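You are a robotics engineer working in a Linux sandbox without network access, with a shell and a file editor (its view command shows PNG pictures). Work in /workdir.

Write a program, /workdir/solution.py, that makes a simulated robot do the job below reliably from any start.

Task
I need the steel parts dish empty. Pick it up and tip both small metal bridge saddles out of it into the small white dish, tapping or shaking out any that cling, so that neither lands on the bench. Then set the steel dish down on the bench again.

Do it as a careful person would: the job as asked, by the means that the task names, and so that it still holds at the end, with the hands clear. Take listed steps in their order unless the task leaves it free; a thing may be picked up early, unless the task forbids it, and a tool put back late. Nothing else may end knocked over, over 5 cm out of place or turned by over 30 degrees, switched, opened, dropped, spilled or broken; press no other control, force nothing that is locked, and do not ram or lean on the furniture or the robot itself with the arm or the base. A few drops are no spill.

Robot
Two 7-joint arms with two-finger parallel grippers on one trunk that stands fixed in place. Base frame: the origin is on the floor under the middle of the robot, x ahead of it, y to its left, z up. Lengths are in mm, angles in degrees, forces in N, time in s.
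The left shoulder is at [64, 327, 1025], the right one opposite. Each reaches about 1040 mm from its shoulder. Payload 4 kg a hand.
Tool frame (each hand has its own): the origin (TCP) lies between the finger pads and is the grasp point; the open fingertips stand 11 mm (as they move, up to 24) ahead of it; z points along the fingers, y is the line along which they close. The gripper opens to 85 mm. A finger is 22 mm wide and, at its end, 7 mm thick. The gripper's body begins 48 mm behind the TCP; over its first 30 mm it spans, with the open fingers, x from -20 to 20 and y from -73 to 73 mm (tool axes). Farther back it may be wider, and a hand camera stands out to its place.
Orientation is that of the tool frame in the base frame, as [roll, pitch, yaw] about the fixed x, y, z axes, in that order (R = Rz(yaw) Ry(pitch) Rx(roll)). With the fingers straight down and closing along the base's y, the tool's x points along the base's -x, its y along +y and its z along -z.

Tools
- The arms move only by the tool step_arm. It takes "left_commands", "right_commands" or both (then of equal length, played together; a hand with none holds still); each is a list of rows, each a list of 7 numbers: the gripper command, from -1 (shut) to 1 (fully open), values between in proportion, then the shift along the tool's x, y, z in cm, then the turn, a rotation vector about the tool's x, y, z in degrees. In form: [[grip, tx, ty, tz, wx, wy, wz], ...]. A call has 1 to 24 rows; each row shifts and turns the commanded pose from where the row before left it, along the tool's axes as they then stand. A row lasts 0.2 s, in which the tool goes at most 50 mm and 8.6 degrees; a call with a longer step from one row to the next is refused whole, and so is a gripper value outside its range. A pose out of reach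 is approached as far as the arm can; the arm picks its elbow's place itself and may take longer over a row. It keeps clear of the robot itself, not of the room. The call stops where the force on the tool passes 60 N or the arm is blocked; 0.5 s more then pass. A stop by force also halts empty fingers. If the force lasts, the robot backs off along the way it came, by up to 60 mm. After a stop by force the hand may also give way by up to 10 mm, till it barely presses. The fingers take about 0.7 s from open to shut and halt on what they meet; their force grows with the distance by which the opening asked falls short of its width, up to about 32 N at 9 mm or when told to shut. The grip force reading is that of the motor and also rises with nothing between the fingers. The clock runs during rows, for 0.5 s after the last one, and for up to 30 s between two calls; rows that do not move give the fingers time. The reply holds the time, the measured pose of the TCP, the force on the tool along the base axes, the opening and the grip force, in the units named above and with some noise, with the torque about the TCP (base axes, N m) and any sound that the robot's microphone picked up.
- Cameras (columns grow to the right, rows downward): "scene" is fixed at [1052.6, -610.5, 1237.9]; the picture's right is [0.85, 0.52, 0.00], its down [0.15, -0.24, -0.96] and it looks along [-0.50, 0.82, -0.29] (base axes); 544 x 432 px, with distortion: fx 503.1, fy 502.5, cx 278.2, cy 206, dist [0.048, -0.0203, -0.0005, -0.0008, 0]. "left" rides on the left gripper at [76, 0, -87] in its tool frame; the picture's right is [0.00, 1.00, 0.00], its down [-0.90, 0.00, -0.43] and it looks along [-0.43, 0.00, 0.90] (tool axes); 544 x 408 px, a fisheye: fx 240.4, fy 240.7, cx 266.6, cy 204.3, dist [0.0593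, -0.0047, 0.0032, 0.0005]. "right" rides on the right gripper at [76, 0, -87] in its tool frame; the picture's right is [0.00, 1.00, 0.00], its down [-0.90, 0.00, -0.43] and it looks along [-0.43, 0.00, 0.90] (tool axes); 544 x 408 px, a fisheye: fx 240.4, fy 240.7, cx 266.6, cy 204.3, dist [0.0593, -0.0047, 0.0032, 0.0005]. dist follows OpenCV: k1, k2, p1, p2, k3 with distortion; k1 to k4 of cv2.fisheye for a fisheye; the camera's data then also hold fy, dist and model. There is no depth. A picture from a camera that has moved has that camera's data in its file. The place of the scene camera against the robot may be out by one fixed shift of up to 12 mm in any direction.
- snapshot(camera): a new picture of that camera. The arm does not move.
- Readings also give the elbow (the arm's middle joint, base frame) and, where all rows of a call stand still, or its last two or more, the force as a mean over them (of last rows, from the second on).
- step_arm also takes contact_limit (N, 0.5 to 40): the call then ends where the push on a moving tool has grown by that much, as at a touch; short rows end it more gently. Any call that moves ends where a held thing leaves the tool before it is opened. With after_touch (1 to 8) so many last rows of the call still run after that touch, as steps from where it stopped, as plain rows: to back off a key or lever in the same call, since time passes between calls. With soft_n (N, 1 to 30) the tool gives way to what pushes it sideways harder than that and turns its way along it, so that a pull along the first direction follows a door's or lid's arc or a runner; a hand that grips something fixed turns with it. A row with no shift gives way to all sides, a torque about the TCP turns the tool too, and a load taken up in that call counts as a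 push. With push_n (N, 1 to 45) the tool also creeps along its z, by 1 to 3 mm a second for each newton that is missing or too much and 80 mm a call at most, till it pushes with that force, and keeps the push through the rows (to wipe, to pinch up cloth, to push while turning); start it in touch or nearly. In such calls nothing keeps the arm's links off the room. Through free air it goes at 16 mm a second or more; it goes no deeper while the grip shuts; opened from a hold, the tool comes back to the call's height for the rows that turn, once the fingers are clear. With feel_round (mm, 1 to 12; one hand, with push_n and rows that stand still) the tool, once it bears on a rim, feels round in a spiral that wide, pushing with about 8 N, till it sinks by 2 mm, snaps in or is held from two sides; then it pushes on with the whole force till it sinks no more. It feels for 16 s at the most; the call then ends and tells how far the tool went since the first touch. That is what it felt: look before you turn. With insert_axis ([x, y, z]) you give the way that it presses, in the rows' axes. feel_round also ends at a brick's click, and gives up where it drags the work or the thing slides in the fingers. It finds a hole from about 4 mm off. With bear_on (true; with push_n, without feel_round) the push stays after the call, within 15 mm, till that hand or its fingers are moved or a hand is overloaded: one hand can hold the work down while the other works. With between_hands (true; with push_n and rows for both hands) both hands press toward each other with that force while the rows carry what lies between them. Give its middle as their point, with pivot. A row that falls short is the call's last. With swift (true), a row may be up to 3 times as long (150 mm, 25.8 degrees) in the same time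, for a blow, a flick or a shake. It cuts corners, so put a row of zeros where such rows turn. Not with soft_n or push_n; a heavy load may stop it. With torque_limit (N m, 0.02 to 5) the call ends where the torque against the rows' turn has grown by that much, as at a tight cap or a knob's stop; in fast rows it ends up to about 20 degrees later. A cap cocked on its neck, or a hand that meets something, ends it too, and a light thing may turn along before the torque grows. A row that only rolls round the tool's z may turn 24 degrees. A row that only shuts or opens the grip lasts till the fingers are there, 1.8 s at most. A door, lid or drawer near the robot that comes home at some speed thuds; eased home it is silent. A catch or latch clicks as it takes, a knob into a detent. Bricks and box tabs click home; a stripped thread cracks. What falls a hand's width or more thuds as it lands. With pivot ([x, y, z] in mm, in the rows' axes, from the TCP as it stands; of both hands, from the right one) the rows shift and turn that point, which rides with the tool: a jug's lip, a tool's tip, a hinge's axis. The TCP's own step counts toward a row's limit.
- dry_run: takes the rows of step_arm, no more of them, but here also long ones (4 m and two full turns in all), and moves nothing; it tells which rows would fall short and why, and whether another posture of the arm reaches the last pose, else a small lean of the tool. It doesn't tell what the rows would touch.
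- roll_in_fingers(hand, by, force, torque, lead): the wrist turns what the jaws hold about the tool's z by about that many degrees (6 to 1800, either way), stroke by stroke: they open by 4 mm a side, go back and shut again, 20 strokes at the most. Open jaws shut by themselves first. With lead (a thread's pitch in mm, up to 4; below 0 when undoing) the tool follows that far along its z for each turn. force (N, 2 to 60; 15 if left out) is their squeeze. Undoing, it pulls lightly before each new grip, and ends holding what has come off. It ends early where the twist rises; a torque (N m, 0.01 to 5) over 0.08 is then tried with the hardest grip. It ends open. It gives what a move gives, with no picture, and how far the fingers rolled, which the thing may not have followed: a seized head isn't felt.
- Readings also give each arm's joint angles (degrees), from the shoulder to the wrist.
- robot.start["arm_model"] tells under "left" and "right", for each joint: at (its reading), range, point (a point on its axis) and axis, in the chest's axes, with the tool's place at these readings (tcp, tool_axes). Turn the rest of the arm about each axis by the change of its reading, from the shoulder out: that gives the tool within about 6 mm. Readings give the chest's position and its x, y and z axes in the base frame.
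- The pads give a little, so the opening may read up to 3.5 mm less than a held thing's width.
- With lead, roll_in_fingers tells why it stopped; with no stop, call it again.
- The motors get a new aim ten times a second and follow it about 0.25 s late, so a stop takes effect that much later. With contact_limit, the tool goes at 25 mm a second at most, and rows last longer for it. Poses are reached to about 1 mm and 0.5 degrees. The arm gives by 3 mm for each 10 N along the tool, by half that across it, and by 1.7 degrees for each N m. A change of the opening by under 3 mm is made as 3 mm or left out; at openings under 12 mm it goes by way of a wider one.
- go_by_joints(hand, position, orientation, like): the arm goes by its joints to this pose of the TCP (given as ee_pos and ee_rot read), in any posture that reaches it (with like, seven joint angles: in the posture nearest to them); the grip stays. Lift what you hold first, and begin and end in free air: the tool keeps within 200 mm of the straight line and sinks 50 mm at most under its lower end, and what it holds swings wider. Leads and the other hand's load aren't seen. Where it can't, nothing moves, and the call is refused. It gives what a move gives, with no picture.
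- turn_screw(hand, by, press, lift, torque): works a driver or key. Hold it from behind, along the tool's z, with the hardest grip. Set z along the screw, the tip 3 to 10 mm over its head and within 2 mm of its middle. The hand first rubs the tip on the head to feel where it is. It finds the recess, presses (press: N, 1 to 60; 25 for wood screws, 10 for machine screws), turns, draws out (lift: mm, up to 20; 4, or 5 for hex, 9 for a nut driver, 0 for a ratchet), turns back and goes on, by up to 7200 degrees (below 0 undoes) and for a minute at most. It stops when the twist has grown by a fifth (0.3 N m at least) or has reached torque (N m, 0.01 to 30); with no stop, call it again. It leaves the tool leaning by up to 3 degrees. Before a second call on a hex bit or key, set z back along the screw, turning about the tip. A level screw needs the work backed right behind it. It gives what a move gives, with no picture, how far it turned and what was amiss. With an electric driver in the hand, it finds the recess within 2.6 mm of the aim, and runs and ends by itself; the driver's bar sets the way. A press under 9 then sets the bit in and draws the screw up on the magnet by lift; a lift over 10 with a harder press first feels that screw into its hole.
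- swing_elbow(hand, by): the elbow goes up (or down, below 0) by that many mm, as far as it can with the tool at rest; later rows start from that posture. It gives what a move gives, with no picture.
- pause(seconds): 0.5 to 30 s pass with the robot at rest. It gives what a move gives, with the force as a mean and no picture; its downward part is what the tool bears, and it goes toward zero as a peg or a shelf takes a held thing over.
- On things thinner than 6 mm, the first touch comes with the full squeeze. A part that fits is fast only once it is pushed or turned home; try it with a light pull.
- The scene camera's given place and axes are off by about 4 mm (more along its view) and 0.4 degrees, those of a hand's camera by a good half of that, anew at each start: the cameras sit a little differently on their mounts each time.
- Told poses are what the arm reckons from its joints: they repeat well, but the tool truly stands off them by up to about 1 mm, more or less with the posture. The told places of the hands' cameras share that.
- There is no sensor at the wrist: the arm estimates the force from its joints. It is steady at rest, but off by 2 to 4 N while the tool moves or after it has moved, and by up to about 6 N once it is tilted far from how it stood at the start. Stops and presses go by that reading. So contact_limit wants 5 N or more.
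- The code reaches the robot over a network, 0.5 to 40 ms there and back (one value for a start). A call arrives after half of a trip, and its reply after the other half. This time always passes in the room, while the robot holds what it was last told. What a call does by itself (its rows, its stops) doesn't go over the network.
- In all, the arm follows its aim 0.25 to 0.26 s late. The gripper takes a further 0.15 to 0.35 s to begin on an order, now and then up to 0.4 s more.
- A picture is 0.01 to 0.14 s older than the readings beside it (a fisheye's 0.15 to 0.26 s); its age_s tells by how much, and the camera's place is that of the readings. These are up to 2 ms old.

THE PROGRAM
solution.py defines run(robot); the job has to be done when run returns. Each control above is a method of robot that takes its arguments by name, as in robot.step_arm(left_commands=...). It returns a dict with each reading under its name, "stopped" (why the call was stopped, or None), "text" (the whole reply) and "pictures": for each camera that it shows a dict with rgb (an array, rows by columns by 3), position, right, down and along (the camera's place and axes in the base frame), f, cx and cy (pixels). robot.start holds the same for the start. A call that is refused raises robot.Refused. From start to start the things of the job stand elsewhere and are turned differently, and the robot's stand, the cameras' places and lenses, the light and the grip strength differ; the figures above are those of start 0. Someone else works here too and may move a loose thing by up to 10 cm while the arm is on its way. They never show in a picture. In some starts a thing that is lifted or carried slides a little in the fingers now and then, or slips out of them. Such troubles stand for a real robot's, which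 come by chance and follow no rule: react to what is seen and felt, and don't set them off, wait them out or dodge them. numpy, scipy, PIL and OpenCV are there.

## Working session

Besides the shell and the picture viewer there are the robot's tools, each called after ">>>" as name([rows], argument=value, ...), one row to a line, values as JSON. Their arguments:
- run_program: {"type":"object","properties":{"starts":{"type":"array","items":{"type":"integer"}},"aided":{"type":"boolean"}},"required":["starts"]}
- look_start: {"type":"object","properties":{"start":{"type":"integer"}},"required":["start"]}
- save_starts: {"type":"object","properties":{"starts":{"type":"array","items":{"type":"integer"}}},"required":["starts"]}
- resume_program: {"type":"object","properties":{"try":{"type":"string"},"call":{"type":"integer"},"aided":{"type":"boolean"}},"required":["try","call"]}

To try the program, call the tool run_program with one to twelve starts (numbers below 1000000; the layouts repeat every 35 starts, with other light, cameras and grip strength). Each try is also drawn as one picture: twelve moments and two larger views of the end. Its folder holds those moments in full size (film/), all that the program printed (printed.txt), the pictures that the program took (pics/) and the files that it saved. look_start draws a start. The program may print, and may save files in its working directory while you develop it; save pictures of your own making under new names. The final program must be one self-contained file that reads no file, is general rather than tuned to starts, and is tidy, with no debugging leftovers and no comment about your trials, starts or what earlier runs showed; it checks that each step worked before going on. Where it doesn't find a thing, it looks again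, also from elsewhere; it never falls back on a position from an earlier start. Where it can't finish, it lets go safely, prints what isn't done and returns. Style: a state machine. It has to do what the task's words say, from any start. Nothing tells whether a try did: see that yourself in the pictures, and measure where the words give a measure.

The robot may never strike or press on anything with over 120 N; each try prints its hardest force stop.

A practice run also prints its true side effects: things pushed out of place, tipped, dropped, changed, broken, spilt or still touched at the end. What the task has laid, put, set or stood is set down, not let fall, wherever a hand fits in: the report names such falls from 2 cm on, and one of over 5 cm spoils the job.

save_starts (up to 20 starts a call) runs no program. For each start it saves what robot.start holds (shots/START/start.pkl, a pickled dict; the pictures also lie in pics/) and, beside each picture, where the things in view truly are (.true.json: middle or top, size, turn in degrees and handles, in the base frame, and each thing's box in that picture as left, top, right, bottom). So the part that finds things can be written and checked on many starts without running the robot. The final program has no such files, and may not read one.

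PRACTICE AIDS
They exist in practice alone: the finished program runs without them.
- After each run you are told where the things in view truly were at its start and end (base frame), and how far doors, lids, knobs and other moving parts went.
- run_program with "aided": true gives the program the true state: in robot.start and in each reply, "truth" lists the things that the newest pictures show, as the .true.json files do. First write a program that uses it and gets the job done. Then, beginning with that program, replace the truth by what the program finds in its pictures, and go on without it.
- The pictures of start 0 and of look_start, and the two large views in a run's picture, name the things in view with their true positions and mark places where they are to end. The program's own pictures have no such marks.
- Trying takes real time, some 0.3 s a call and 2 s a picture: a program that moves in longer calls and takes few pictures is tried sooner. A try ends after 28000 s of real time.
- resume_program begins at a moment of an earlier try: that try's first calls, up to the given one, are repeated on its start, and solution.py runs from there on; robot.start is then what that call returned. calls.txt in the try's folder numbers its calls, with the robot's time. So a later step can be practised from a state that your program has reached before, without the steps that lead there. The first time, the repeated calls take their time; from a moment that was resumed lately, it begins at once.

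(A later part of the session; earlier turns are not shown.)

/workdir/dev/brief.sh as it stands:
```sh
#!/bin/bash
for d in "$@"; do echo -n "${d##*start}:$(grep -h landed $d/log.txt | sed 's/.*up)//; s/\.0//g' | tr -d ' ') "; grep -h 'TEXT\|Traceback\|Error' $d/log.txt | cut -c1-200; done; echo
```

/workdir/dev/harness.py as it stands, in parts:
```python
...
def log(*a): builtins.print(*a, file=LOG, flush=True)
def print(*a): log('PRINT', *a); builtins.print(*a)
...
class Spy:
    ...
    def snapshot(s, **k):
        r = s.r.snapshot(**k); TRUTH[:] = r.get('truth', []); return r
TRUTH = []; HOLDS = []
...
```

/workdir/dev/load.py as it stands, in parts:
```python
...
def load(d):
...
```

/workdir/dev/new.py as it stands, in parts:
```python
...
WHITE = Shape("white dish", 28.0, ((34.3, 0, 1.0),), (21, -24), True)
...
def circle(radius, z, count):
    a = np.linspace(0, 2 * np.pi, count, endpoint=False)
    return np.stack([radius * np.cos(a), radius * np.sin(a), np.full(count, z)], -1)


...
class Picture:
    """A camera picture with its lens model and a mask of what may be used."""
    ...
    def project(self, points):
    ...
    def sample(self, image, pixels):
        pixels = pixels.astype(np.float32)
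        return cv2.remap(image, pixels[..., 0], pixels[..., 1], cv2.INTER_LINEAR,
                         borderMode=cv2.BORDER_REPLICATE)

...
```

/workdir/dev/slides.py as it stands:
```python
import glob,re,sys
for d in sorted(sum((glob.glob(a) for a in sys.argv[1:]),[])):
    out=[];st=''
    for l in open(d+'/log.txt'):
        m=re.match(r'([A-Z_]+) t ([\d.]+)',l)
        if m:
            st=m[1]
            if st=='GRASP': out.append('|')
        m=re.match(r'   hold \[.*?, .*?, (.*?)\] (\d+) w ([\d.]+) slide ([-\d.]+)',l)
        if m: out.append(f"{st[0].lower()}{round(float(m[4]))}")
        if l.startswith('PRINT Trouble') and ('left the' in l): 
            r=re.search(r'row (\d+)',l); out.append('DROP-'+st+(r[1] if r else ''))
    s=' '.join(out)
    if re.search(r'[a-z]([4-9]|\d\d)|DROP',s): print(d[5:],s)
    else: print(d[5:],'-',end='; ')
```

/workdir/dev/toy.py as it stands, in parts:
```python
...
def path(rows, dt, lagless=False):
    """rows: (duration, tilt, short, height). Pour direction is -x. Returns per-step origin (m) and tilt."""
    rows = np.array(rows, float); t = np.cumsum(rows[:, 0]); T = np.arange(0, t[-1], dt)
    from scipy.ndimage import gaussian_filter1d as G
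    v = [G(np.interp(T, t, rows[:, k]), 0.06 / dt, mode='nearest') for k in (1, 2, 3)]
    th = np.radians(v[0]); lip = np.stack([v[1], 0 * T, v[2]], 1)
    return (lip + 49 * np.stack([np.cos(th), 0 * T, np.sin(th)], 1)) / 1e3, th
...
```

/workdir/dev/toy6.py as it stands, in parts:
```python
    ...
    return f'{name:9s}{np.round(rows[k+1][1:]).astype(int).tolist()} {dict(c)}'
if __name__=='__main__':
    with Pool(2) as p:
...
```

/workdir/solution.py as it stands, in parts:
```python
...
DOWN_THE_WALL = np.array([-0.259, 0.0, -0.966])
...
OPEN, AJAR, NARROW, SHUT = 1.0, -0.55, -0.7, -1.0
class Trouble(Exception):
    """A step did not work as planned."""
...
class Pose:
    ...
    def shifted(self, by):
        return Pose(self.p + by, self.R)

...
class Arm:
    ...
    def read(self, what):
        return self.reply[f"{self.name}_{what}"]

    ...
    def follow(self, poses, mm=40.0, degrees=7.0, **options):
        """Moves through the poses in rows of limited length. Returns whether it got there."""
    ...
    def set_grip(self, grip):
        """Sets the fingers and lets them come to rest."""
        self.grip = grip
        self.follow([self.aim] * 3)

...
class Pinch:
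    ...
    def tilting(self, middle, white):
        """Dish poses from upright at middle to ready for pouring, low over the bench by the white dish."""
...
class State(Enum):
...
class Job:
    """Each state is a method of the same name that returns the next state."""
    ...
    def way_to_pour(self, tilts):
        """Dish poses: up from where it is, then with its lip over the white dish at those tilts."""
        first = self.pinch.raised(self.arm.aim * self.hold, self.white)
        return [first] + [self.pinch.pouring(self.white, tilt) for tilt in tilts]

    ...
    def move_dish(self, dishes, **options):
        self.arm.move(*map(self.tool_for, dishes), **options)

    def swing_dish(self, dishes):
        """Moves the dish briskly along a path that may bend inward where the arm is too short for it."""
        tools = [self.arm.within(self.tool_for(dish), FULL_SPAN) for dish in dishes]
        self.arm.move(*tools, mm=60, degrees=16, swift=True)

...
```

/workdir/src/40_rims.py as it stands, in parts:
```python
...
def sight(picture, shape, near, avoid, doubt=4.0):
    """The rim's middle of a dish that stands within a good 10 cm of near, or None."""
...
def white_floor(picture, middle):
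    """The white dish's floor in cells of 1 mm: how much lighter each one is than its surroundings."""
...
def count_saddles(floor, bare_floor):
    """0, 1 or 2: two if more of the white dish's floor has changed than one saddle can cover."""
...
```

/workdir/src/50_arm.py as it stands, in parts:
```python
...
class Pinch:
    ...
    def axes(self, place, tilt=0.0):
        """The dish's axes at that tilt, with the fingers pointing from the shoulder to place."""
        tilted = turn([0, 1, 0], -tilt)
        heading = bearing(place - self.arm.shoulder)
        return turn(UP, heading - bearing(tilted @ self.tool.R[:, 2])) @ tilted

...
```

>>> run_program(starts=[3025,3037,3039,2040,2044,33], aided=true)

```text
start 3025: the program ran to its end; ended at 131 s after 103 calls; force stops 0; side effects: none; picture: runs/033_start3025/film.png
truly, at the start (base frame, mm): steel parts dish middle [900.0, -150.0, 865.0], turned -90.0 degrees; small oil dish middle [903.0, 110.0, 864.0], turned 36.0 degrees; bridge saddle middle [900.0, -165.0, 867.0], turned -90.0 degrees; bridge saddle middle [900.0, -135.0, 867.0], turned -90.0 degrees
truly, at the end (base frame, mm): steel parts dish middle [895.0, -148.0, 865.0], turned -64.0 degrees; small oil dish middle [903.0, 110.0, 864.0], turned 37.0 degrees; bridge saddle middle [901.0, 106.0, 859.0], turned -15.0 degrees; bridge saddle middle [899.0, 121.0, 859.0], turned -15.0 degrees
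truly, parts that move: low e tuning key turns from 0 (shut) to 360 (open) degrees: 0 at the start, 0 to 0 on the way, 0 at the end; felt polishing wheel turns from 0 (shut) to 360 (open) degrees: -0 at the start, -0 to -0 on the way, -0 at the end; a string tuning key turns from 0 (shut) to 360 (open) degrees: 0 at the start, 0 to 0 on the way, 0 at the end; d string tuning key turns from 0 (shut) to 360 (open) degrees: 0 at the start, 0 to 0 on the way, 0 at the end
The steel dish has slid in the fingers; setting it down for a new grip.
The steel dish has slid in the fingers; setting it down for a new grip.
Trouble in CARRY: stopped in row 4 (left hand): the held thing left the tool; the commanded pose is now the measured one
Done: the steel dish stands empty and both saddles are seen in the white dish.

start 3037: the program ran to its end; ended at 145 s after 114 calls; force stops 0; side effects: none; picture: runs/033_start3037/film.png
truly, at the start (base frame, mm): steel parts dish middle [800.0, -100.0, 865.0], turned -90.0 degrees; small oil dish middle [736.0, 219.0, 864.0], turned 140.0 degrees; bridge saddle middle [800.0, -115.0, 867.0], turned -90.0 degrees; bridge saddle middle [800.0, -85.0, 867.0], turned -90.0 degrees
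truly, at the end (base frame, mm): steel parts dish middle [801.0, -101.0, 865.0], turned -32.0 degrees; small oil dish middle [717.0, 224.0, 864.0], turned 145.0 degrees; bridge saddle middle [933.0, 200.0, 853.0], turned 25.0 degrees
truly, parts that move: low e tuning key turns from 0 (shut) to 360 (open) degrees: 0 at the start, 0 to 0 on the way, 0 at the end; felt polishing wheel turns from 0 (shut) to 360 (open) degrees: -0 at the start, -0 to -0 on the way, -0 at the end; a string tuning key turns from 0 (shut) to 360 (open) degrees: 0 at the start, 0 to 0 on the way, 0 at the end; d string tuning key turns from 0 (shut) to 360 (open) degrees: 0 at the start, 0 to 0 on the way, 0 at the end; rotary tool switch slides from 0 (shut) to 8 (open) mm: 0 at the start, 0 to 0 on the way, 0 at the end
The steel dish has slid in the fingers; setting it down for a new grip.
Trouble in POUR: stopped in row 7 (right hand): the held thing left the tool; the commanded pose is now the measured one
The steel dish fell while tipped; a saddle may have been thrown out of sight.
The steel dish has slid in the fingers; setting it down for a new grip.
Done: the steel dish stands empty and both saddles are seen in the white dish.

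start 3039: the program ran to its end; ended at 61 s after 41 calls; force stops 0; side effects: none; picture: runs/033_start3039/film.png
truly, at the start (base frame, mm): steel parts dish middle [850.0, -150.0, 865.0], turned -90.0 degrees; small oil dish middle [735.0, -124.0, 864.0], turned -86.0 degrees; bridge saddle middle [850.0, -165.0, 867.0], turned -90.0 degrees; bridge saddle middle [850.0, -135.0, 867.0], turned -90.0 degrees
truly, at the end (base frame, mm): steel parts dish middle [847.0, -152.0, 865.0], turned -89.0 degrees; small oil dish middle [735.0, -124.0, 864.0], turned -86.0 degrees; bridge saddle middle [728.0, -134.0, 857.0], turned 110.0 degrees
truly, parts that move: felt polishing wheel turns from 0 (shut) to 360 (open) degrees: -0 at the start, -0 to -0 on the way, -0 at the end
Done: the steel dish stands empty and both saddles are seen in the white dish.

start 2040: the program ran to its end; ended at 65 s after 44 calls; force stops 0; side effects: none; picture: runs/033_start2040/film.png
truly, at the start (base frame, mm): steel parts dish middle [850.0, -150.0, 865.0], turned -90.0 degrees; small oil dish middle [748.0, 66.0, 864.0], turned -57.0 degrees; bridge saddle middle [850.0, -165.0, 867.0], turned -90.0 degrees; bridge saddle middle [850.0, -135.0, 867.0], turned -90.0 degrees
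truly, at the end (base frame, mm): steel parts dish middle [849.0, -152.0, 865.0], turned -92.0 degrees; small oil dish middle [748.0, 66.0, 864.0], turned -57.0 degrees
truly, parts that move: felt polishing wheel turns from 0 (shut) to 360 (open) degrees: -0 at the start, -0 to -0 on the way, -0 at the end
Done: the steel dish stands empty and both saddles are seen in the white dish.

start 2044: the program ran to its end; ended at 125 s after 98 calls; force stops 0; side effects: none; picture: runs/033_start2044/film.png
truly, at the start (base frame, mm): steel parts dish middle [900.0, -150.0, 865.0], turned -90.0 degrees; small oil dish middle [907.0, 167.0, 864.0], turned -112.0 degrees; bridge saddle middle [900.0, -165.0, 867.0], turned -90.0 degrees; bridge saddle middle [900.0, -135.0, 867.0], turned -90.0 degrees
truly, at the end (base frame, mm): steel parts dish middle [893.0, -149.0, 865.0], turned -82.0 degrees; small oil dish middle [907.0, 167.0, 864.0], turned -112.0 degrees; bridge saddle middle [920.0, 173.0, 857.0], turned -132.0 degrees; bridge saddle middle [899.0, 178.0, 859.0], turned -151.0 degrees
truly, parts that move: low e tuning key turns from 0 (shut) to 360 (open) degrees: 0 at the start, 0 to 0 on the way, 0 at the end; a string tuning key turns from 0 (shut) to 360 (open) degrees: 0 at the start, 0 to 0 on the way, 0 at the end; felt polishing wheel turns from 0 (shut) to 360 (open) degrees: -0 at the start, -0 to -0 on the way, -0 at the end; d string tuning key turns from 0 (shut) to 360 (open) degrees: 0 at the start, 0 to 0 on the way, 0 at the end
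Trouble in LEVEL: stopped in row 10 (left hand): the held thing left the tool; the commanded pose is now the measured one
Trouble in CARRY: stopped in row 6 (left hand): the held thing left the tool; the commanded pose is now the measured one
Trouble in CARRY: stopped in row 6 (left hand): the held thing left the tool; the commanded pose is now the measured one
Done: the steel dish stands empty and both saddles are seen in the white dish.

start 33: the program ran to its end; ended at 85 s after 62 calls; force stops 0; side effects: none; picture: runs/033_start33/film.png
truly, at the start (base frame, mm): steel parts dish middle [800.0, -100.0, 865.0], turned -90.0 degrees; small oil dish middle [842.0, 34.0, 864.0], turned 38.0 degrees; bridge saddle middle [800.0, -115.0, 867.0], turned -90.0 degrees; bridge saddle middle [800.0, -85.0, 867.0], turned -90.0 degrees
truly, at the end (base frame, mm): steel parts dish middle [798.0, -98.0, 865.0], turned -83.0 degrees; small oil dish middle [842.0, 34.0, 864.0], turned 38.0 degrees
truly, parts that move: felt polishing wheel turns from 0 (shut) to 360 (open) degrees: -0 at the start, -0 to -0 on the way, -0 at the end; rotary tool switch slides from 0 (shut) to 8 (open) mm: 0 at the start, 0 to 0 on the way, 0 at the end
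The steel dish has slid in the fingers; setting it down for a new grip.
Done: the steel dish stands empty and both saddles are seen in the white dish.
```

```bash
cd /workdir && cat > dev/c5.py <<'E'
import sys,pickle,cv2,numpy as np
sys.path.insert(0,'dev'); from new import *
T=[]
for d in sys.argv[1:]:
    P=pickle.load(open(d+'/pictures.pkl','rb')); nt=[i for i,p in enumerate(P) if p[0]=='tilt'][0]
    b=[p for p in P[:nt] if p[0]=='look'][-1]; a=P[-1]; out=[]; row=[]
    for tag,data,shift,clear in (b,a):
        p=Picture(data,shift); ray=p.axes[2]; near=p.origin+ray*(878-p.origin[2])/ray[2]; m=sight(p,WHITE,near,None); out.append(white_floor(p,m))
        u,v=p.project(m-[0,0,12]); row.append(cv2.resize(cv2.getRectSubPix(np.asarray(data['rgb'])[:,:,::-1].copy(),(90,90),(float(u),float(v))),(200,200),interpolation=cv2.INTER_CUBIC)); print(tag,m.round(1),p.origin.round())
    ch=out[1]-out[0]; print(count_saddles(out[1],out[0]))
    for im in (128+ch*600,255*(abs(ch)>0.07)): row.append(cv2.cvtColor(cv2.resize(np.clip(im,0,255).astype(np.uint8)[::-1,::-1],(200,200),interpolation=0),cv2.COLOR_GRAY2BGR))
    T.append(np.hstack(row))
cv2.imwrite('dev/v.png',np.vstack(T))
E
python3 dev/c5.py runs/033_start3037; grep -h landed runs/033_*/log.txt; python3 dev/slides.py 'runs/033_*'; awk '/^TILT/{f=1} f' runs/033_start3037/log.txt | grep -v '   fit\|   rim' | cut -c1-170 | head -16
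```

```text
look [735.9 222.  878.6] [ 699.  182. 1061.]
confirm [717.1 227.7 875.8] [ 682.  187. 1057.]
2
   TRUE landed (out, side, up) [[-0.0, -11.0, -7.0], [3.0, 3.0, -7.0]]
   TRUE landed (out, side, up) [[1.0, 14.0, -7.0], [13.0, -3.0, -5.0]]
   TRUE landed (out, side, up) [[-3.0, -3.0, -5.0], [12.0, -0.0, -5.0]]
   TRUE landed (out, side, up) [[13.0, -3.0, -7.0], [-217.0, -18.0, -11.0]]
   TRUE landed (out, side, up) [[2.0, -12.0, -7.0], [13.0, -2.0, -5.0]]
   TRUE landed (out, side, up) [[-12.0, -3.0, -7.0], [-3.0, -7.0, -7.0]]
033_start2040 | c2 c3 t4 p2 c7 c8
033_start2044 | c2 c2 c2 t2 p7 DROP-LEVEL10 | c2 DROP-CARRY6 | c3 DROP-CARRY6 | c3 c3
033_start3025 | c2 c6 | c0 t4 p5 c11 | c0 DROP-CARRY4 | c1 c0
033_start3037 | c0 c0 c6 | c1 t0 DROP-POUR7 | c0 t1 p2 s4 c9 | c1 c1 c1
033_start3039 -; 033_start33 | c8 | c2 t1 p4 c8
TILT t 54.0
   mv r 56.7 True [0.6, 0.5] [32, 50, -1, 71, 22, 6, 30] F [-1.8, 1.6, -2.1] 
   hold [-0.6, 0.0, -0.3] 2 w 5.2 slide 0.5
   TRUE err [-2.9, 1.7, -0.9] tilt 60 [60] saddles [[-24.0, 2.0, 2.0], [-35.0, -1.0, 2.0]]
   TRUE white err True [-0.3, 2.9, -1.0]
POUR t 56.7
   mv r 59.0 False [51.7, 30.7] [47, 53, 16, 74, 23, -14, 35] F [-1.6, 0.9, 0.4] stopped in row 7 (right hand): the held thing left the tool; the commanded pose is now th
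PRINT Trouble in POUR: stopped in row 7 (right hand): the held thing left the tool; the commanded pose is now the measured one
SET_DOWN t 59.0
PRINT The steel dish fell while tipped; a saddle may have been thrown out of sight.
   mv r 60.9 True [0.1, 0.1] [47, 53, 16, 74, 23, -14, 35] F [-1.3, 0.8, 0.4] 
   mv r 62.4 True [0.5, 0.1] [43, 48, 10, 73, 28, -9, 35] F [-1.3, 2.9, 0.5] 
LOOK t 62.4
   mv r 65.3 True [0.5, 0.3] [40, 49, 1, 66, -4, 19, 3] F [0.0, 0.4, 1.6] 
   mv r 66.5 True [0.4, 0.2] [31, 49, -12, 67, -3, 20, 16] F [-2.5, 1.2, 1.7] 
   LOCATED white views 2 err [[0.2, 2.4]]
```

View /workdir/dev/v.png

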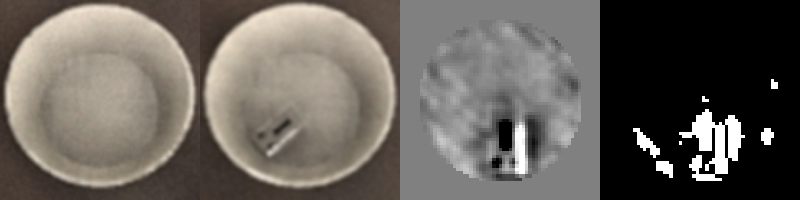

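```bash
cd /workdir && cat > dev/drop2.py <<'E'

# ---- emulated slip-outs at a chosen tilt, by the layout (negative: in the low tilt)
_run = run
def run(robot):
    w = [t['centre'] for t in robot.start['truth'] if t['name'] == 'small oil dish'][0]
    table = {(840, -9): -60, (736, 219): -47, (785, 181): -60, (857, 94): -54, (789, 99): -60, (829, 3): -40,
             (936, 145): 64, (735, -124): 70, (895, 132): 76, (691, 167): 64, (816, 154): 70, (829, 67): 76}
    tilt = [v for k, v in table.items() if abs(k[0] - w[0]) < 3 and abs(k[1] - w[1]) < 3][0]
    done = [False]
    def drop(s):
        done[0] = True; a = s.arm; here = a.aim; a.grip = -0.55
        away = here.shifted(-30 * (here * s.hold).R @ DOWN_THE_WALL)
        a.follow([here, away, away], mm=60, swift=True); a.set_grip(SHUT); a.set_grip(SHUT)
        s.robot.snapshot(camera='scene'); log('DROPPED', tilt, a.read('width'), [(t['name'][:5], t['centre'], t.get('tilt')) for t in TRUTH if 'dish' in t['name'] or 'saddle' in t['name']])
        raise Trouble(f'emulated drop {tilt}')
    tl, po = Job.tilt, Job.pour
    def t(s):
        if not done[0] and tilt < 0:
            s.tilted = True; s.aimed_at = s.white
            s.swing_dish([d for d in s.pinch.tilting(s.steel, s.white)[1:] if d.tilt() < -tilt + 2]); drop(s)
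        return tl(s)
    def p(s):
        if not done[0]:
            s.move_dish(s.way_to_pour([x for x in (64, 70, 76, 82, 88) if x <= tilt])); drop(s)
        return po(s)
    Job.tilt, Job.pour = t, p
    Job.LIMITS[State.FIND] = 2
    _run(robot)
E
cat src/*.py dev/harness.py dev/drop2.py > solution.py; for s in $(seq 0 34); do python3 - $s <<'E'
import sys,json,glob
s=int(sys.argv[1]); T=json.load(open(glob.glob(f'shots/{s}/pics/*scene.true.json')[0])); T=T if isinstance(T,list) else T['things']
w=[t['centre'] for t in T if t['name']=='small oil dish'][0]
if (round(w[0]),round(w[1])) in ((840,-9),(736,219),(785,181),(857,94),(789,99),(829,3),(936,145),(735,-124),(895,132),(691,167),(816,154),(829,67)): print(s,w,end='; ')
E
done
```

```text
21 [691.0, 167.0, 864.0]; 22 [816.0, 154.0, 864.0]; 23 [829.0, 67.0, 864.0]; 25 [840.0, -9.0, 864.0]; 26 [936.0, 145.0, 864.0]; 27 [736.0, 219.0, 864.0]; 28 [857.0, 94.0, 864.0]; 29 [735.0, -124.0, 864.0]; 30 [895.0, 132.0, 864.0]; 31 [829.0, 3.0, 864.0]; 32 [789.0, 99.0, 864.0]; 34 [785.0, 181.0, 864.0]; 
```

>>> run_program(starts=[60,62,69,63,67,66,61,64,65,56,57,58], aided=true)

```text
start 60: the program ran to its end; ended at 116 s after 89 calls; force stops 0; side effects: none; picture: runs/034_start60/film.png
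truly, at the start (base frame, mm): steel parts dish middle [850.0, -150.0, 865.0], turned -90.0 degrees; small oil dish middle [840.0, -9.0, 864.0], turned -75.0 degrees; bridge saddle middle [850.0, -165.0, 867.0], turned -90.0 degrees; bridge saddle middle [850.0, -135.0, 867.0], turned -90.0 degrees
truly, at the end (base frame, mm): steel parts dish middle [848.0, -153.0, 865.0], turned -37.0 degrees; small oil dish middle [840.0, -9.0, 864.0], turned -75.0 degrees; bridge saddle middle [835.0, -5.0, 857.0], turned 33.0 degrees; bridge saddle middle [825.0, -10.0, 859.0], turned -101.0 degrees
truly, parts that move: felt polishing wheel turns from 0 (shut) to 360 (open) degrees: -0 at the start, -0 to -0 on the way, -0 at the end; bass knob turns from 0 (shut) to 300 (open) degrees: 0 at the start, 0 to 0 on the way, 0 at the end; rotary tool switch slides from 0 (shut) to 8 (open) mm: 0 at the start, 0 to 0 on the way, 0 at the end
Trouble in TILT: emulated drop -60
The steel dish fell while tipped; a saddle may have been thrown out of sight.
The steel dish has slid in the fingers; setting it down for a new grip.
Done: the steel dish stands empty and both saddles are seen in the white dish.

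start 62: the program ran to its end; ended at 132 s after 98 calls; force stops 0; side effects: none; picture: runs/034_start62/film.png
truly, at the start (base frame, mm): steel parts dish middle [800.0, -100.0, 865.0], turned -90.0 degrees; small oil dish middle [736.0, 219.0, 864.0], turned 140.0 degrees; bridge saddle middle [800.0, -115.0, 867.0], turned -90.0 degrees; bridge saddle middle [800.0, -85.0, 867.0], turned -90.0 degrees
truly, at the end (base frame, mm): steel parts dish middle [798.0, -105.0, 865.0], turned -44.0 degrees; small oil dish middle [708.0, 286.0, 864.0], turned 144.0 degrees; bridge saddle middle [696.0, 298.0, 864.0], turned -112.0 degrees; bridge saddle middle [712.0, 276.0, 857.0], turned 131.0 degrees
truly, parts that move: felt polishing wheel turns from 0 (shut) to 360 (open) degrees: -0 at the start, -0 to -0 on the way, -0 at the end; low e tuning key turns from 0 (shut) to 360 (open) degrees: 0 at the start, 0 to 0 on the way, 0 at the end; a string tuning key turns from 0 (shut) to 360 (open) degrees: 0 at the start, 0 to 0 on the way, 0 at the end; d string tuning key turns from 0 (shut) to 360 (open) degrees: 0 at the start, 0 to 0 on the way, 0 at the end; bass knob turns from 0 (shut) to 300 (open) degrees: 0 at the start, 0 to 0 on the way, 0 at the end
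Trouble in CHECK: the steel dish is not seen standing where it was
Trouble in TILT: emulated drop -47
The steel dish fell while tipped; a saddle may have been thrown out of sight.
Done: the steel dish stands empty and both saddles are seen in the white dish.

start 69: the program ran to its end; ended at 93 s after 69 calls; force stops 0; side effects: none; picture: runs/034_start69/film.png
truly, at the start (base frame, mm): steel parts dish middle [900.0, -50.0, 865.0], turned -90.0 degrees; small oil dish middle [785.0, 181.0, 864.0], turned -20.0 degrees; bridge saddle middle [900.0, -65.0, 867.0], turned -90.0 degrees; bridge saddle middle [900.0, -35.0, 867.0], turned -90.0 degrees
truly, at the end (base frame, mm): steel parts dish middle [902.0, -56.0, 865.0], turned -37.0 degrees; small oil dish middle [784.0, 180.0, 864.0], turned -18.0 degrees; bridge saddle middle [778.0, 181.0, 857.0], turned 91.0 degrees
truly, parts that move: felt polishing wheel turns from 0 (shut) to 360 (open) degrees: -0 at the start, -0 to -0 on the way, -0 at the end
Trouble in TILT: emulated drop -60
The steel dish fell while tipped; a saddle may have been thrown out of sight.
Done: the steel dish stands empty and both saddles are seen in the white dish.

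start 63: the program ran to its end; ended at 92 s after 69 calls; force stops 0; side effects: none; picture: runs/034_start63/film.png
truly, at the start (base frame, mm): steel parts dish middle [850.0, -150.0, 865.0], turned -90.0 degrees; small oil dish middle [857.0, 94.0, 864.0], turned -164.0 degrees; bridge saddle middle [850.0, -165.0, 867.0], turned -90.0 degrees; bridge saddle middle [850.0, -135.0, 867.0], turned -90.0 degrees
truly, at the end (base frame, mm): steel parts dish middle [844.0, -152.0, 865.0], turned -29.0 degrees; small oil dish middle [857.0, 94.0, 864.0], turned -164.0 degrees; bridge saddle middle [844.0, 96.0, 857.0], turned 85.0 degrees
truly, parts that move: felt polishing wheel turns from 0 (shut) to 360 (open) degrees: -0 at the start, -0 to -0 on the way, -0 at the end; low e tuning key turns from 0 (shut) to 360 (open) degrees: 0 at the start, 0 to 0 on the way, 0 at the end; bass knob turns from 0 (shut) to 300 (open) degrees: 0 at the start, 0 to 0 on the way, 0 at the end; rotary tool switch slides from 0 (shut) to 8 (open) mm: 0 at the start, 0 to 0 on the way, 0 at the end; a string tuning key turns from 0 (shut) to 360 (open) degrees: 0 at the start, 0 to 0 on the way, 0 at the end; d string tuning key turns from 0 (shut) to 360 (open) degrees: 0 at the start, 0 to 0 on the way, 0 at the end
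Trouble in TILT: emulated drop -54
The steel dish fell while tipped; a saddle may have been thrown out of sight.
Done: the steel dish stands empty and both saddles are seen in the white dish.

start 67: the program ran to its end; ended at 151 s after 117 calls; force stops 0; side effects: none; picture: runs/034_start67/film.png
truly, at the start (base frame, mm): steel parts dish middle [850.0, -100.0, 865.0], turned -90.0 degrees; small oil dish middle [789.0, 99.0, 864.0], turned 6.0 degrees; bridge saddle middle [850.0, -115.0, 867.0], turned -90.0 degrees; bridge saddle middle [850.0, -85.0, 867.0], turned -90.0 degrees
truly, at the end (base frame, mm): steel parts dish middle [850.0, -101.0, 865.0], turned 71.0 degrees; small oil dish middle [788.0, 99.0, 864.0], turned 6.0 degrees; bridge saddle middle [790.0, 98.0, 857.0], turned -125.0 degrees
truly, parts that move: felt polishing wheel turns from 0 (shut) to 360 (open) degrees: -0 at the start, -0 to -0 on the way, -0 at the end; low e tuning key turns from 0 (shut) to 360 (open) degrees: 0 at the start, 0 to 0 on the way, 0 at the end; rotary tool switch slides from 0 (shut) to 8 (open) mm: 0 at the start, 0 to 0 on the way, 0 at the end; bass knob turns from 0 (shut) to 300 (open) degrees: 0 at the start, 0 to 0 on the way, 0 at the end
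Trouble in TILT: emulated drop -60
The steel dish fell while tipped; a saddle may have been thrown out of sight.
Trouble in POUR: stopped in row 5 (right hand): the held thing left the tool; the commanded pose is now the measured one
The steel dish fell while tipped; a saddle may have been thrown out of sight.
Trouble in TILT: stopped in row 8 (right hand): the held thing left the tool; the commanded pose is now the measured one
The steel dish fell while tipped; a saddle may have been thrown out of sight.
Done: the steel dish stands empty and both saddles are seen in the white dish.

start 66: the program ran to its end; ended at 110 s after 86 calls; force stops 0; side effects: none; picture: runs/034_start66/film.png
truly, at the start (base frame, mm): steel parts dish middle [800.0, -150.0, 865.0], turned -90.0 degrees; small oil dish middle [829.0, 3.0, 864.0], turned 96.0 degrees; bridge saddle middle [800.0, -165.0, 867.0], turned -90.0 degrees; bridge saddle middle [800.0, -135.0, 867.0], turned -90.0 degrees
truly, at the end (base frame, mm): steel parts dish middle [799.0, -152.0, 865.0], turned -34.0 degrees; small oil dish middle [829.0, 3.0, 864.0], turned 96.0 degrees; bridge saddle middle [816.0, 14.0, 864.0], turned 129.0 degrees; bridge saddle middle [822.0, -3.0, 857.0], turned 33.0 degrees
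truly, parts that move: felt polishing wheel turns from 0 (shut) to 360 (open) degrees: -0 at the start, -0 to -0 on the way, -0 at the end; rotary tool switch slides from 0 (shut) to 8 (open) mm: 0 at the start, 0 to 0 on the way, 0 at the end; low e tuning key turns from 0 (shut) to 360 (open) degrees: 0 at the start, 0 to 0 on the way, 0 at the end
Trouble in TILT: emulated drop -40
The steel dish fell while tipped; a saddle may have been thrown out of sight.
Trouble in CARRY: stopped in row 5 (right hand): the held thing left the tool; the commanded pose is now the measured one
Done: the steel dish stands empty and both saddles are seen in the white dish.

start 61: the program ran to its end; ended at 138 s after 103 calls; force stops 0; side effects: none; picture: runs/034_start61/film.png
truly, at the start (base frame, mm): steel parts dish middle [900.0, -100.0, 865.0], turned -90.0 degrees; small oil dish middle [936.0, 145.0, 864.0], turned -67.0 degrees; bridge saddle middle [900.0, -115.0, 867.0], turned -90.0 degrees; bridge saddle middle [900.0, -85.0, 867.0], turned -90.0 degrees
truly, at the end (base frame, mm): steel parts dish middle [897.0, -100.0, 865.0], turned -28.0 degrees; small oil dish middle [931.0, 140.0, 864.0], turned -72.0 degrees; bridge saddle middle [938.0, 143.0, 857.0], turned 29.0 degrees; bridge saddle middle [918.0, 143.0, 857.0], turned 141.0 degrees
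truly, parts that move: felt polishing wheel turns from 0 (shut) to 360 (open) degrees: -0 at the start, -0 to -0 on the way, -0 at the end; low e tuning key turns from 0 (shut) to 360 (open) degrees: 0 at the start, 0 to 0 on the way, 0 at the end; a string tuning key turns from 0 (shut) to 360 (open) degrees: 0 at the start, 0 to 0 on the way, 0 at the end; d string tuning key turns from 0 (shut) to 360 (open) degrees: 0 at the start, 0 to 0 on the way, 0 at the end
Trouble in POUR: emulated drop 64
The steel dish fell while tipped; a saddle may have been thrown out of sight.
Trouble in CHECK: the steel dish is not seen standing where it was
Done: the steel dish stands empty and both saddles are seen in the white dish.

start 64: the program ran to its end; ended at 129 s after 100 calls; force stops 0; side effects: none; picture: runs/034_start64/film.png
truly, at the start (base frame, mm): steel parts dish middle [850.0, -150.0, 865.0], turned -90.0 degrees; small oil dish middle [735.0, -124.0, 864.0], turned -86.0 degrees; bridge saddle middle [850.0, -165.0, 867.0], turned -90.0 degrees; bridge saddle middle [850.0, -135.0, 867.0], turned -90.0 degrees
truly, at the end (base frame, mm): steel parts dish middle [849.0, -150.0, 865.0], turned -4.0 degrees; small oil dish middle [732.0, -120.0, 864.0], turned -85.0 degrees; bridge saddle middle [721.0, -112.0, 860.0], turned -16.0 degrees; bridge saddle middle [737.0, -111.0, 857.0], turned 121.0 degrees
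truly, parts that move: felt polishing wheel turns from 0 (shut) to 360 (open) degrees: -0 at the start, -0 to -0 on the way, -0 at the end
Trouble in POUR: emulated drop 70
The steel dish fell while tipped; a saddle may have been thrown out of sight.
Trouble in CHECK: the steel dish is not seen standing where it was
Done: the steel dish stands empty and both saddles are seen in the white dish.

start 65: the program ran to its end; ended at 131 s after 98 calls; force stops 0; side effects: none; picture: runs/034_start65/film.png
truly, at the start (base frame, mm): steel parts dish middle [850.0, -150.0, 865.0], turned -90.0 degrees; small oil dish middle [895.0, 132.0, 864.0], turned 73.0 degrees; bridge saddle middle [850.0, -165.0, 867.0], turned -90.0 degrees; bridge saddle middle [850.0, -135.0, 867.0], turned -90.0 degrees
truly, at the end (base frame, mm): steel parts dish middle [849.0, -149.0, 865.0], turned -12.0 degrees; small oil dish middle [893.0, 132.0, 864.0], turned 78.0 degrees; bridge saddle middle [998.0, 59.0, 855.0], turned 103.0 degrees; bridge saddle middle [1008.0, 0.0, 856.0], turned -45.0 degrees
truly, parts that move: fan head turns from -20 (shut) to 20 (open) degrees: 0 at the start, 0 to 0 on the way, 0 at the end; low e tuning key turns from 0 (shut) to 360 (open) degrees: 0 at the start, 0 to 0 on the way, 0 at the end; felt polishing wheel turns from 0 (shut) to 360 (open) degrees: -0 at the start, -0 to -0 on the way, -0 at the end; a string tuning key turns from 0 (shut) to 360 (open) degrees: 0 at the start, 0 to 0 on the way, 0 at the end; d string tuning key turns from 0 (shut) to 360 (open) degrees: 0 at the start, 0 to 0 on the way, 0 at the end; bass knob turns from 0 (shut) to 300 (open) degrees: 0 at the start, 0 to 0 on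 the way, 0 at the end
Trouble in POUR: emulated drop 76
The steel dish fell while tipped; a saddle may have been thrown out of sight.
Trouble in CHECK: the steel dish is not seen standing where it was
Not done: the steel dish stands empty, but no saddle is seen in the white dish.

start 56: the program ran to its end; ended at 117 s after 68 calls; force stops 0; side effects: oil dish was pushed out of place; picture: runs/034_start56/film.png
truly, at the start (base frame, mm): steel parts dish middle [800.0, -50.0, 865.0], turned -90.0 degrees; small oil dish middle [691.0, 167.0, 864.0], turned 128.0 degrees; bridge saddle middle [800.0, -65.0, 867.0], turned -90.0 degrees; bridge saddle middle [800.0, -35.0, 867.0], turned -90.0 degrees
truly, at the end (base frame, mm): steel parts dish middle [749.0, 153.0, 865.0], turned -15.0 degrees; small oil dish middle [178.0, 73.0, 60.0], turned -150.0 degrees; bridge saddle middle [738.0, 145.0, 867.0], turned -16.0 degrees; bridge saddle middle [721.0, 155.0, 867.0], turned 10.0 degrees
truly, parts that move: felt polishing wheel turns from 0 (shut) to 360 (open) degrees: -0 at the start, -0 to -0 on the way, -0 at the end
Trouble in POUR: emulated drop 64
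The steel dish fell while tipped; a saddle may have been thrown out of sight.
Trouble in LOOK: the white dish is not seen standing where it was
Trouble in DRAW_OUT: the white dish is no longer under the hand
Trouble in FIND: white dish not found
Trouble in DRAW_OUT: the white dish is no longer under the hand
Not done: emptying the steel dish (the white dish is no longer under the hand).

start 57: the program ran to its end; ended at 149 s after 106 calls; force stops 0; side effects: none; picture: runs/034_start57/film.png
truly, at the start (base frame, mm): steel parts dish middle [850.0, -100.0, 865.0], turned -90.0 degrees; small oil dish middle [816.0, 154.0, 864.0], turned 107.0 degrees; bridge saddle middle [850.0, -115.0, 867.0], turned -90.0 degrees; bridge saddle middle [850.0, -85.0, 867.0], turned -90.0 degrees
truly, at the end (base frame, mm): steel parts dish middle [850.0, -99.0, 865.0], turned -55.0 degrees; small oil dish middle [806.0, 159.0, 864.0], turned 119.0 degrees; bridge saddle middle [980.0, 147.0, 855.0], turned 124.0 degrees; bridge saddle middle [796.0, 160.0, 857.0], turned -109.0 degrees
truly, parts that move: felt polishing wheel turns from 0 (shut) to 360 (open) degrees: -0 at the start, -0 to -0 on the way, -0 at the end; low e tuning key turns from 0 (shut) to 360 (open) degrees: 0 at the start, 0 to 0 on the way, 0 at the end; a string tuning key turns from 0 (shut) to 360 (open) degrees: 0 at the start, 0 to 0 on the way, 0 at the end; d string tuning key turns from 0 (shut) to 360 (open) degrees: 0 at the start, 0 to 0 on the way, 0 at the end
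Trouble in POUR: emulated drop 70
The steel dish fell while tipped; a saddle may have been thrown out of sight.
Trouble in CHECK: the steel dish is not seen standing where it was
Done: the steel dish stands empty and both saddles are seen in the white dish.

start 58: the program ran to its end; ended at 134 s after 103 calls; force stops 0; side effects: none; picture: runs/034_start58/film.png
truly, at the start (base frame, mm): steel parts dish middle [800.0, -100.0, 865.0], turned -90.0 degrees; small oil dish middle [829.0, 67.0, 864.0], turned -154.0 degrees; bridge saddle middle [800.0, -115.0, 867.0], turned -90.0 degrees; bridge saddle middle [800.0, -85.0, 867.0], turned -90.0 degrees
truly, at the end (base frame, mm): steel parts dish middle [798.0, -103.0, 865.0], turned -12.0 degrees; small oil dish middle [812.0, 68.0, 864.0], turned -173.0 degrees; bridge saddle middle [803.0, 68.0, 857.0], turned -170.0 degrees
truly, parts that move: felt polishing wheel turns from 0 (shut) to 360 (open) degrees: -0 at the start, -0 to -0 on the way, -0 at the end; rotary tool switch slides from 0 (shut) to 8 (open) mm: 0 at the start, 0 to 0 on the way, 0 at the end; low e tuning key turns from 0 (shut) to 360 (open) degrees: 0 at the start, 0 to 0 on the way, 0 at the end; bass knob turns from 0 (shut) to 300 (open) degrees: 0 at the start, 0 to 0 on the way, 0 at the end
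Trouble in POUR: emulated drop 76
The steel dish fell while tipped; a saddle may have been thrown out of sight.
Trouble in CHECK: the steel dish is not seen standing where it was
Done: the steel dish stands empty and both saddles are seen in the white dish.
```

```bash
cd /workdir && bash dev/brief.sh runs/034_*; python3 dev/slides.py 'runs/034_*'; echo; grep -h -m3 'LOCATED white\|DROPPED' runs/034_start62/log.txt | cut -c1-200; grep -h DROPPED runs/034_start{62,56,61,64}/log.txt | cut -c1-220; grep -m8 -h 'fit.*white\|^[A-Z]' runs/034_start62/log.txt | cut -c1-120; python3 dev/c5.py runs/034_start57 runs/034_start58 runs/034_start67
```

```text
56:    TEXT heard: thud
57:[[-110,136,-9],[7,-8,-7]] 58:[[9,-2,-7],[-160,-26,-7]] 60:[[6,2,-7],[14,-6,-5]] 61:[[-1,8,-7],[9,-10,-7]] 62:[[12,12,-0],[-4,-10,-7]] 63:[[-6,14,-5],[13,-1,-7]] 64:[[13,3,-4],[-1,10,-7]] 65:[[-120,45,-9],[-174,20,-8]] 66:[[16,6,-0],[5,-8,-7]] 67:[[-2,-1,-7],[10,-8,-7]] 69:[[6,0,-7],[3,-14,-7]] 
034_start56 -; 034_start57 -; 034_start58 -; 034_start60 | c2 | c11 | c0 t2 p1 c4 c5
034_start61 -; 034_start62 | c1 c1 c1 | c3 t2 p4 c8 c8 c8
034_start63 -; 034_start64 -; 034_start65 -; 034_start66 | c2 c2 | c1 t2 p0 c7 DROP-CARRY5 | c1 c1
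034_start67 | c0 c0 | c0 t1 DROP-POUR5 | c1 DROP-TILT8 | c1 t2 p3 s4 c7 c8
034_start69 | c2 c3 | c2 t2 p1 c4 c5

   LOCATED white views 3 err [[1.3, -0.4]]
   LOCATED white views 2 err [[1.8, -0.3]]
DROPPED -47 0.0 [('steel', [759.0, 165.0, 865.0], 0), ('small', [708.0, 286.0, 864.0], 0), ('bridg', [762.0, 162.0, 867.0], 0), ('bridg', [734.0, 173.0, 867.0], 0)]
DROPPED -47 0.0 [('steel', [759.0, 165.0, 865.0], 0), ('small', [708.0, 286.0, 864.0], 0), ('bridg', [762.0, 162.0, 867.0], 0), ('bridg', [734.0, 173.0, 867.0], 0)]
DROPPED 64 0.0 [('steel', [749.0, 153.0, 865.0], 0), ('small', [178.0, 73.0, 60.0], 0), ('bridg', [738.0, 145.0, 867.0], 0), ('bridg', [721.0, 155.0, 867.0], 0)]
DROPPED 64 0.0 [('steel', [953.0, 113.0, 873.0], 19), ('small', [927.0, 171.0, 864.0], 0), ('bridg', [970.0, 89.0, 868.0], 51), ('bridg', [955.0, 80.0, 865.0], 19)]
DROPPED 70 0.0 [('steel', [762.0, -142.0, 877.0], 32), ('small', [710.0, -105.0, 864.0], 0), ('bridg', [772.0, -172.0, 864.0], 32), ('bridg', [788.0, -156.0, 861.0], 32)]
FIND t 0.0
LOOK t 0.0
   fit 1 white [729.2, 234.1, 872.2] d [1.7, 0.6, -5.8] tilt 0 sup 1.0
   fit 2 white [709.5, 284.8, 872.8] d [1.3, 1.2, -5.2] tilt 0 sup 1.0
   fit 3 white [709.3, 285.6, 873.3] d [1.2, -0.7, -4.7] tilt 0 sup 1.0
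CHECK t 12.7
PRINT Trouble in CHECK: the steel dish is not seen standing where it was
FIND t 21.6
look [815.  154.8 878. ] [ 773.  117. 1063.]
confirm [806.3 160.  875.6] [ 754.  166. 1059.]
2
look [827.2  65.  880.6] [ 782.   32. 1063.]
confirm [810.9  67.2 876.2] [ 767.   34. 1057.]
2
look [789.7 101.6 875.9] [ 748.   66. 1056.]
confirm [789.4 102.  876.3] [ 748.   67. 1055.]
2
```

View /workdir/dev/v.png

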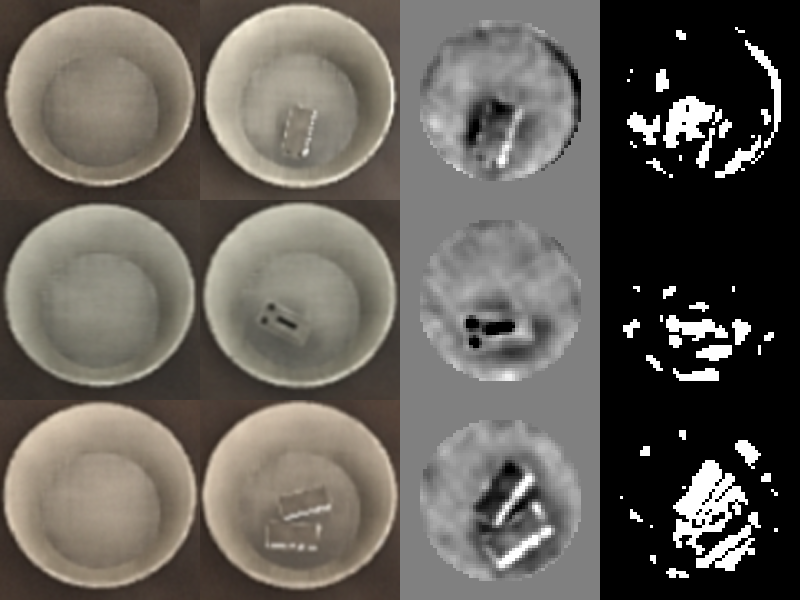

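```bash
cd /workdir && cat > dev/w2.py <<'E'
import sys,glob,json,cv2,numpy as np,pickle,re,os
sys.path.insert(0,'dev'); from new import *
lab={'023_start2052':1,'031_start3037':1,'030_start3025':0,'033_start3037':1,'034_start57':1,'034_start58':1,'034_start65':0}
out=[]
for d in sorted(glob.glob('runs/0[123]*_start*')):
    if int(d[5:8])<19 or not os.path.exists(d+'/printed.txt') or 'stands empty' not in open(d+'/printed.txt').read(): continue
    fs=sorted(glob.glob(d+'/pics/*.png'))
    for f in fs[-2:]:
        j=json.load(open(f[:-4]+'.json')); j['rgb']=cv2.imread(f)[:,:,::-1].copy(); p=Picture(j); ray=p.axes[2]
        m=sight(p,WHITE,p.origin+ray*(878-p.origin[2])/ray[2],None)
        if m is not None: out.append((d[5:],lab.get(d[5:],2),j,m))
for b,(d,*_) in zip(pickle.load(open('dev/befores.pkl','rb')),pickle.load(open('dev/whites.pkl','rb'))):
    if b: out.append((d[5:],0,b[0],b[1]))
pickle.dump(out,open('dev/w2.pkl','wb')); print(Counter(o[1] for o in out))
E
python3 dev/w2.py; cat > dev/c6.py <<'E'
import sys,pickle,cv2,numpy as np
sys.path.insert(0,'dev'); from new import *
D=[(d,l,Picture(j),m) for d,l,j,m in pickle.load(open('dev/w2.pkl','rb'))]
x,y=np.mgrid[-40:41,-40:41]; r=np.hypot(x,y)+1e-6
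def edges(p,m):
    t=p.sample(p.tone,p.project(m+np.dstack([x,y,0*x-21]))); t=t-cv2.GaussianBlur(t,(0,0),SG)
    gx,gy=np.gradient(t); rad=(gx*x+gy*y)/r; tan=(gy*x-gx*y)/r
    return np.hypot(tan,rad*(r<RC))*(r<RM)
def split(mk,L,W):
    a,b=np.mgrid[-20:21,-20:21]
    c=max(cv2.filter2D(mk,-1,np.float32((abs(a*c+b*s)<L/2)&(abs(b*c-a*s)<W/2))).max() for c,s,_ in circle(1,0,24)[:12]); return round(c),round(mk.sum()-c)
if __name__=='__main__':
 for SG,RC,RM in ((3,19,25),(2,19,25),(3,19,23)):
  E=[edges(p,m) for d,l,p,m in D]
  for thr in (0.015,0.02,0.027):
    for L,W in ((26,16),):
        R=[(l,)+split(np.float32(e>thr),L,W) for e,(d,l,p,m) in zip(E,D)]
        g=lambda l,k:sorted(v[k] for v in R if v[0]==l)
        print(SG,RC,RM,thr,'| cov0',g(0,1)[-3:],'cov12',sorted(g(1,1)+g(2,1))[:3],'| rest1',g(1,2),'rest2 p2,5,10,25',np.percentile(g(2,2),[2,5,10,25]).round())
E
python3 dev/c6.py
```

```text
Counter({2: 186, 0: 78, 1: 10})
3 19 25 0.015 | cov0 [75, 76, 81] cov12 [230, 231, 244] | rest1 [78, 111, 114, 131, 135, 143, 147, 160, 186, 187] rest2 p2,5,10,25 [144. 185. 223. 266.]
3 19 25 0.02 | cov0 [29, 32, 34] cov12 [176, 181, 182] | rest1 [24, 29, 35, 43, 45, 47, 57, 67, 69, 79] rest2 p2,5,10,25 [ 62.  98. 122. 161.]
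3 19 25 0.027 | cov0 [9, 9, 10] cov12 [130, 143, 149] | rest1 [1, 1, 1, 4, 7, 11, 13, 19, 23, 26] rest2 p2,5,10,25 [26. 46. 64. 96.]
2 19 25 0.015 | cov0 [44, 44, 50] cov12 [182, 189, 193] | rest1 [35, 52, 56, 64, 65, 66, 79, 87, 88, 93] rest2 p2,5,10,25 [ 85. 118. 143. 187.]
2 19 25 0.02 | cov0 [13, 18, 20] cov12 [149, 149, 155] | rest1 [4, 5, 5, 7, 21, 21, 23, 30, 30, 38] rest2 p2,5,10,25 [ 37.  57.  80. 121.]
2 19 25 0.027 | cov0 [4, 5, 5] cov12 [112, 120, 126] | rest1 [0, 0, 0, 0, 1, 1, 4, 9, 11, 11] rest2 p2,5,10,25 [14. 25. 40. 74.]
3 19 23 0.015 | cov0 [63, 72, 78] cov12 [226, 229, 229] | rest1 [67, 82, 95, 100, 105, 115, 121, 127, 146, 163] rest2 p2,5,10,25 [115. 144. 195. 234.]
3 19 23 0.02 | cov0 [24, 27, 27] cov12 [169, 175, 175] | rest1 [18, 23, 29, 30, 37, 44, 44, 55, 62, 66] rest2 p2,5,10,25 [ 52.  82. 109. 147.]
3 19 23 0.027 | cov0 [8, 9, 9] cov12 [124, 141, 142] | rest1 [0, 1, 1, 4, 6, 8, 13, 18, 19, 22] rest2 p2,5,10,25 [22. 41. 64. 93.]
```

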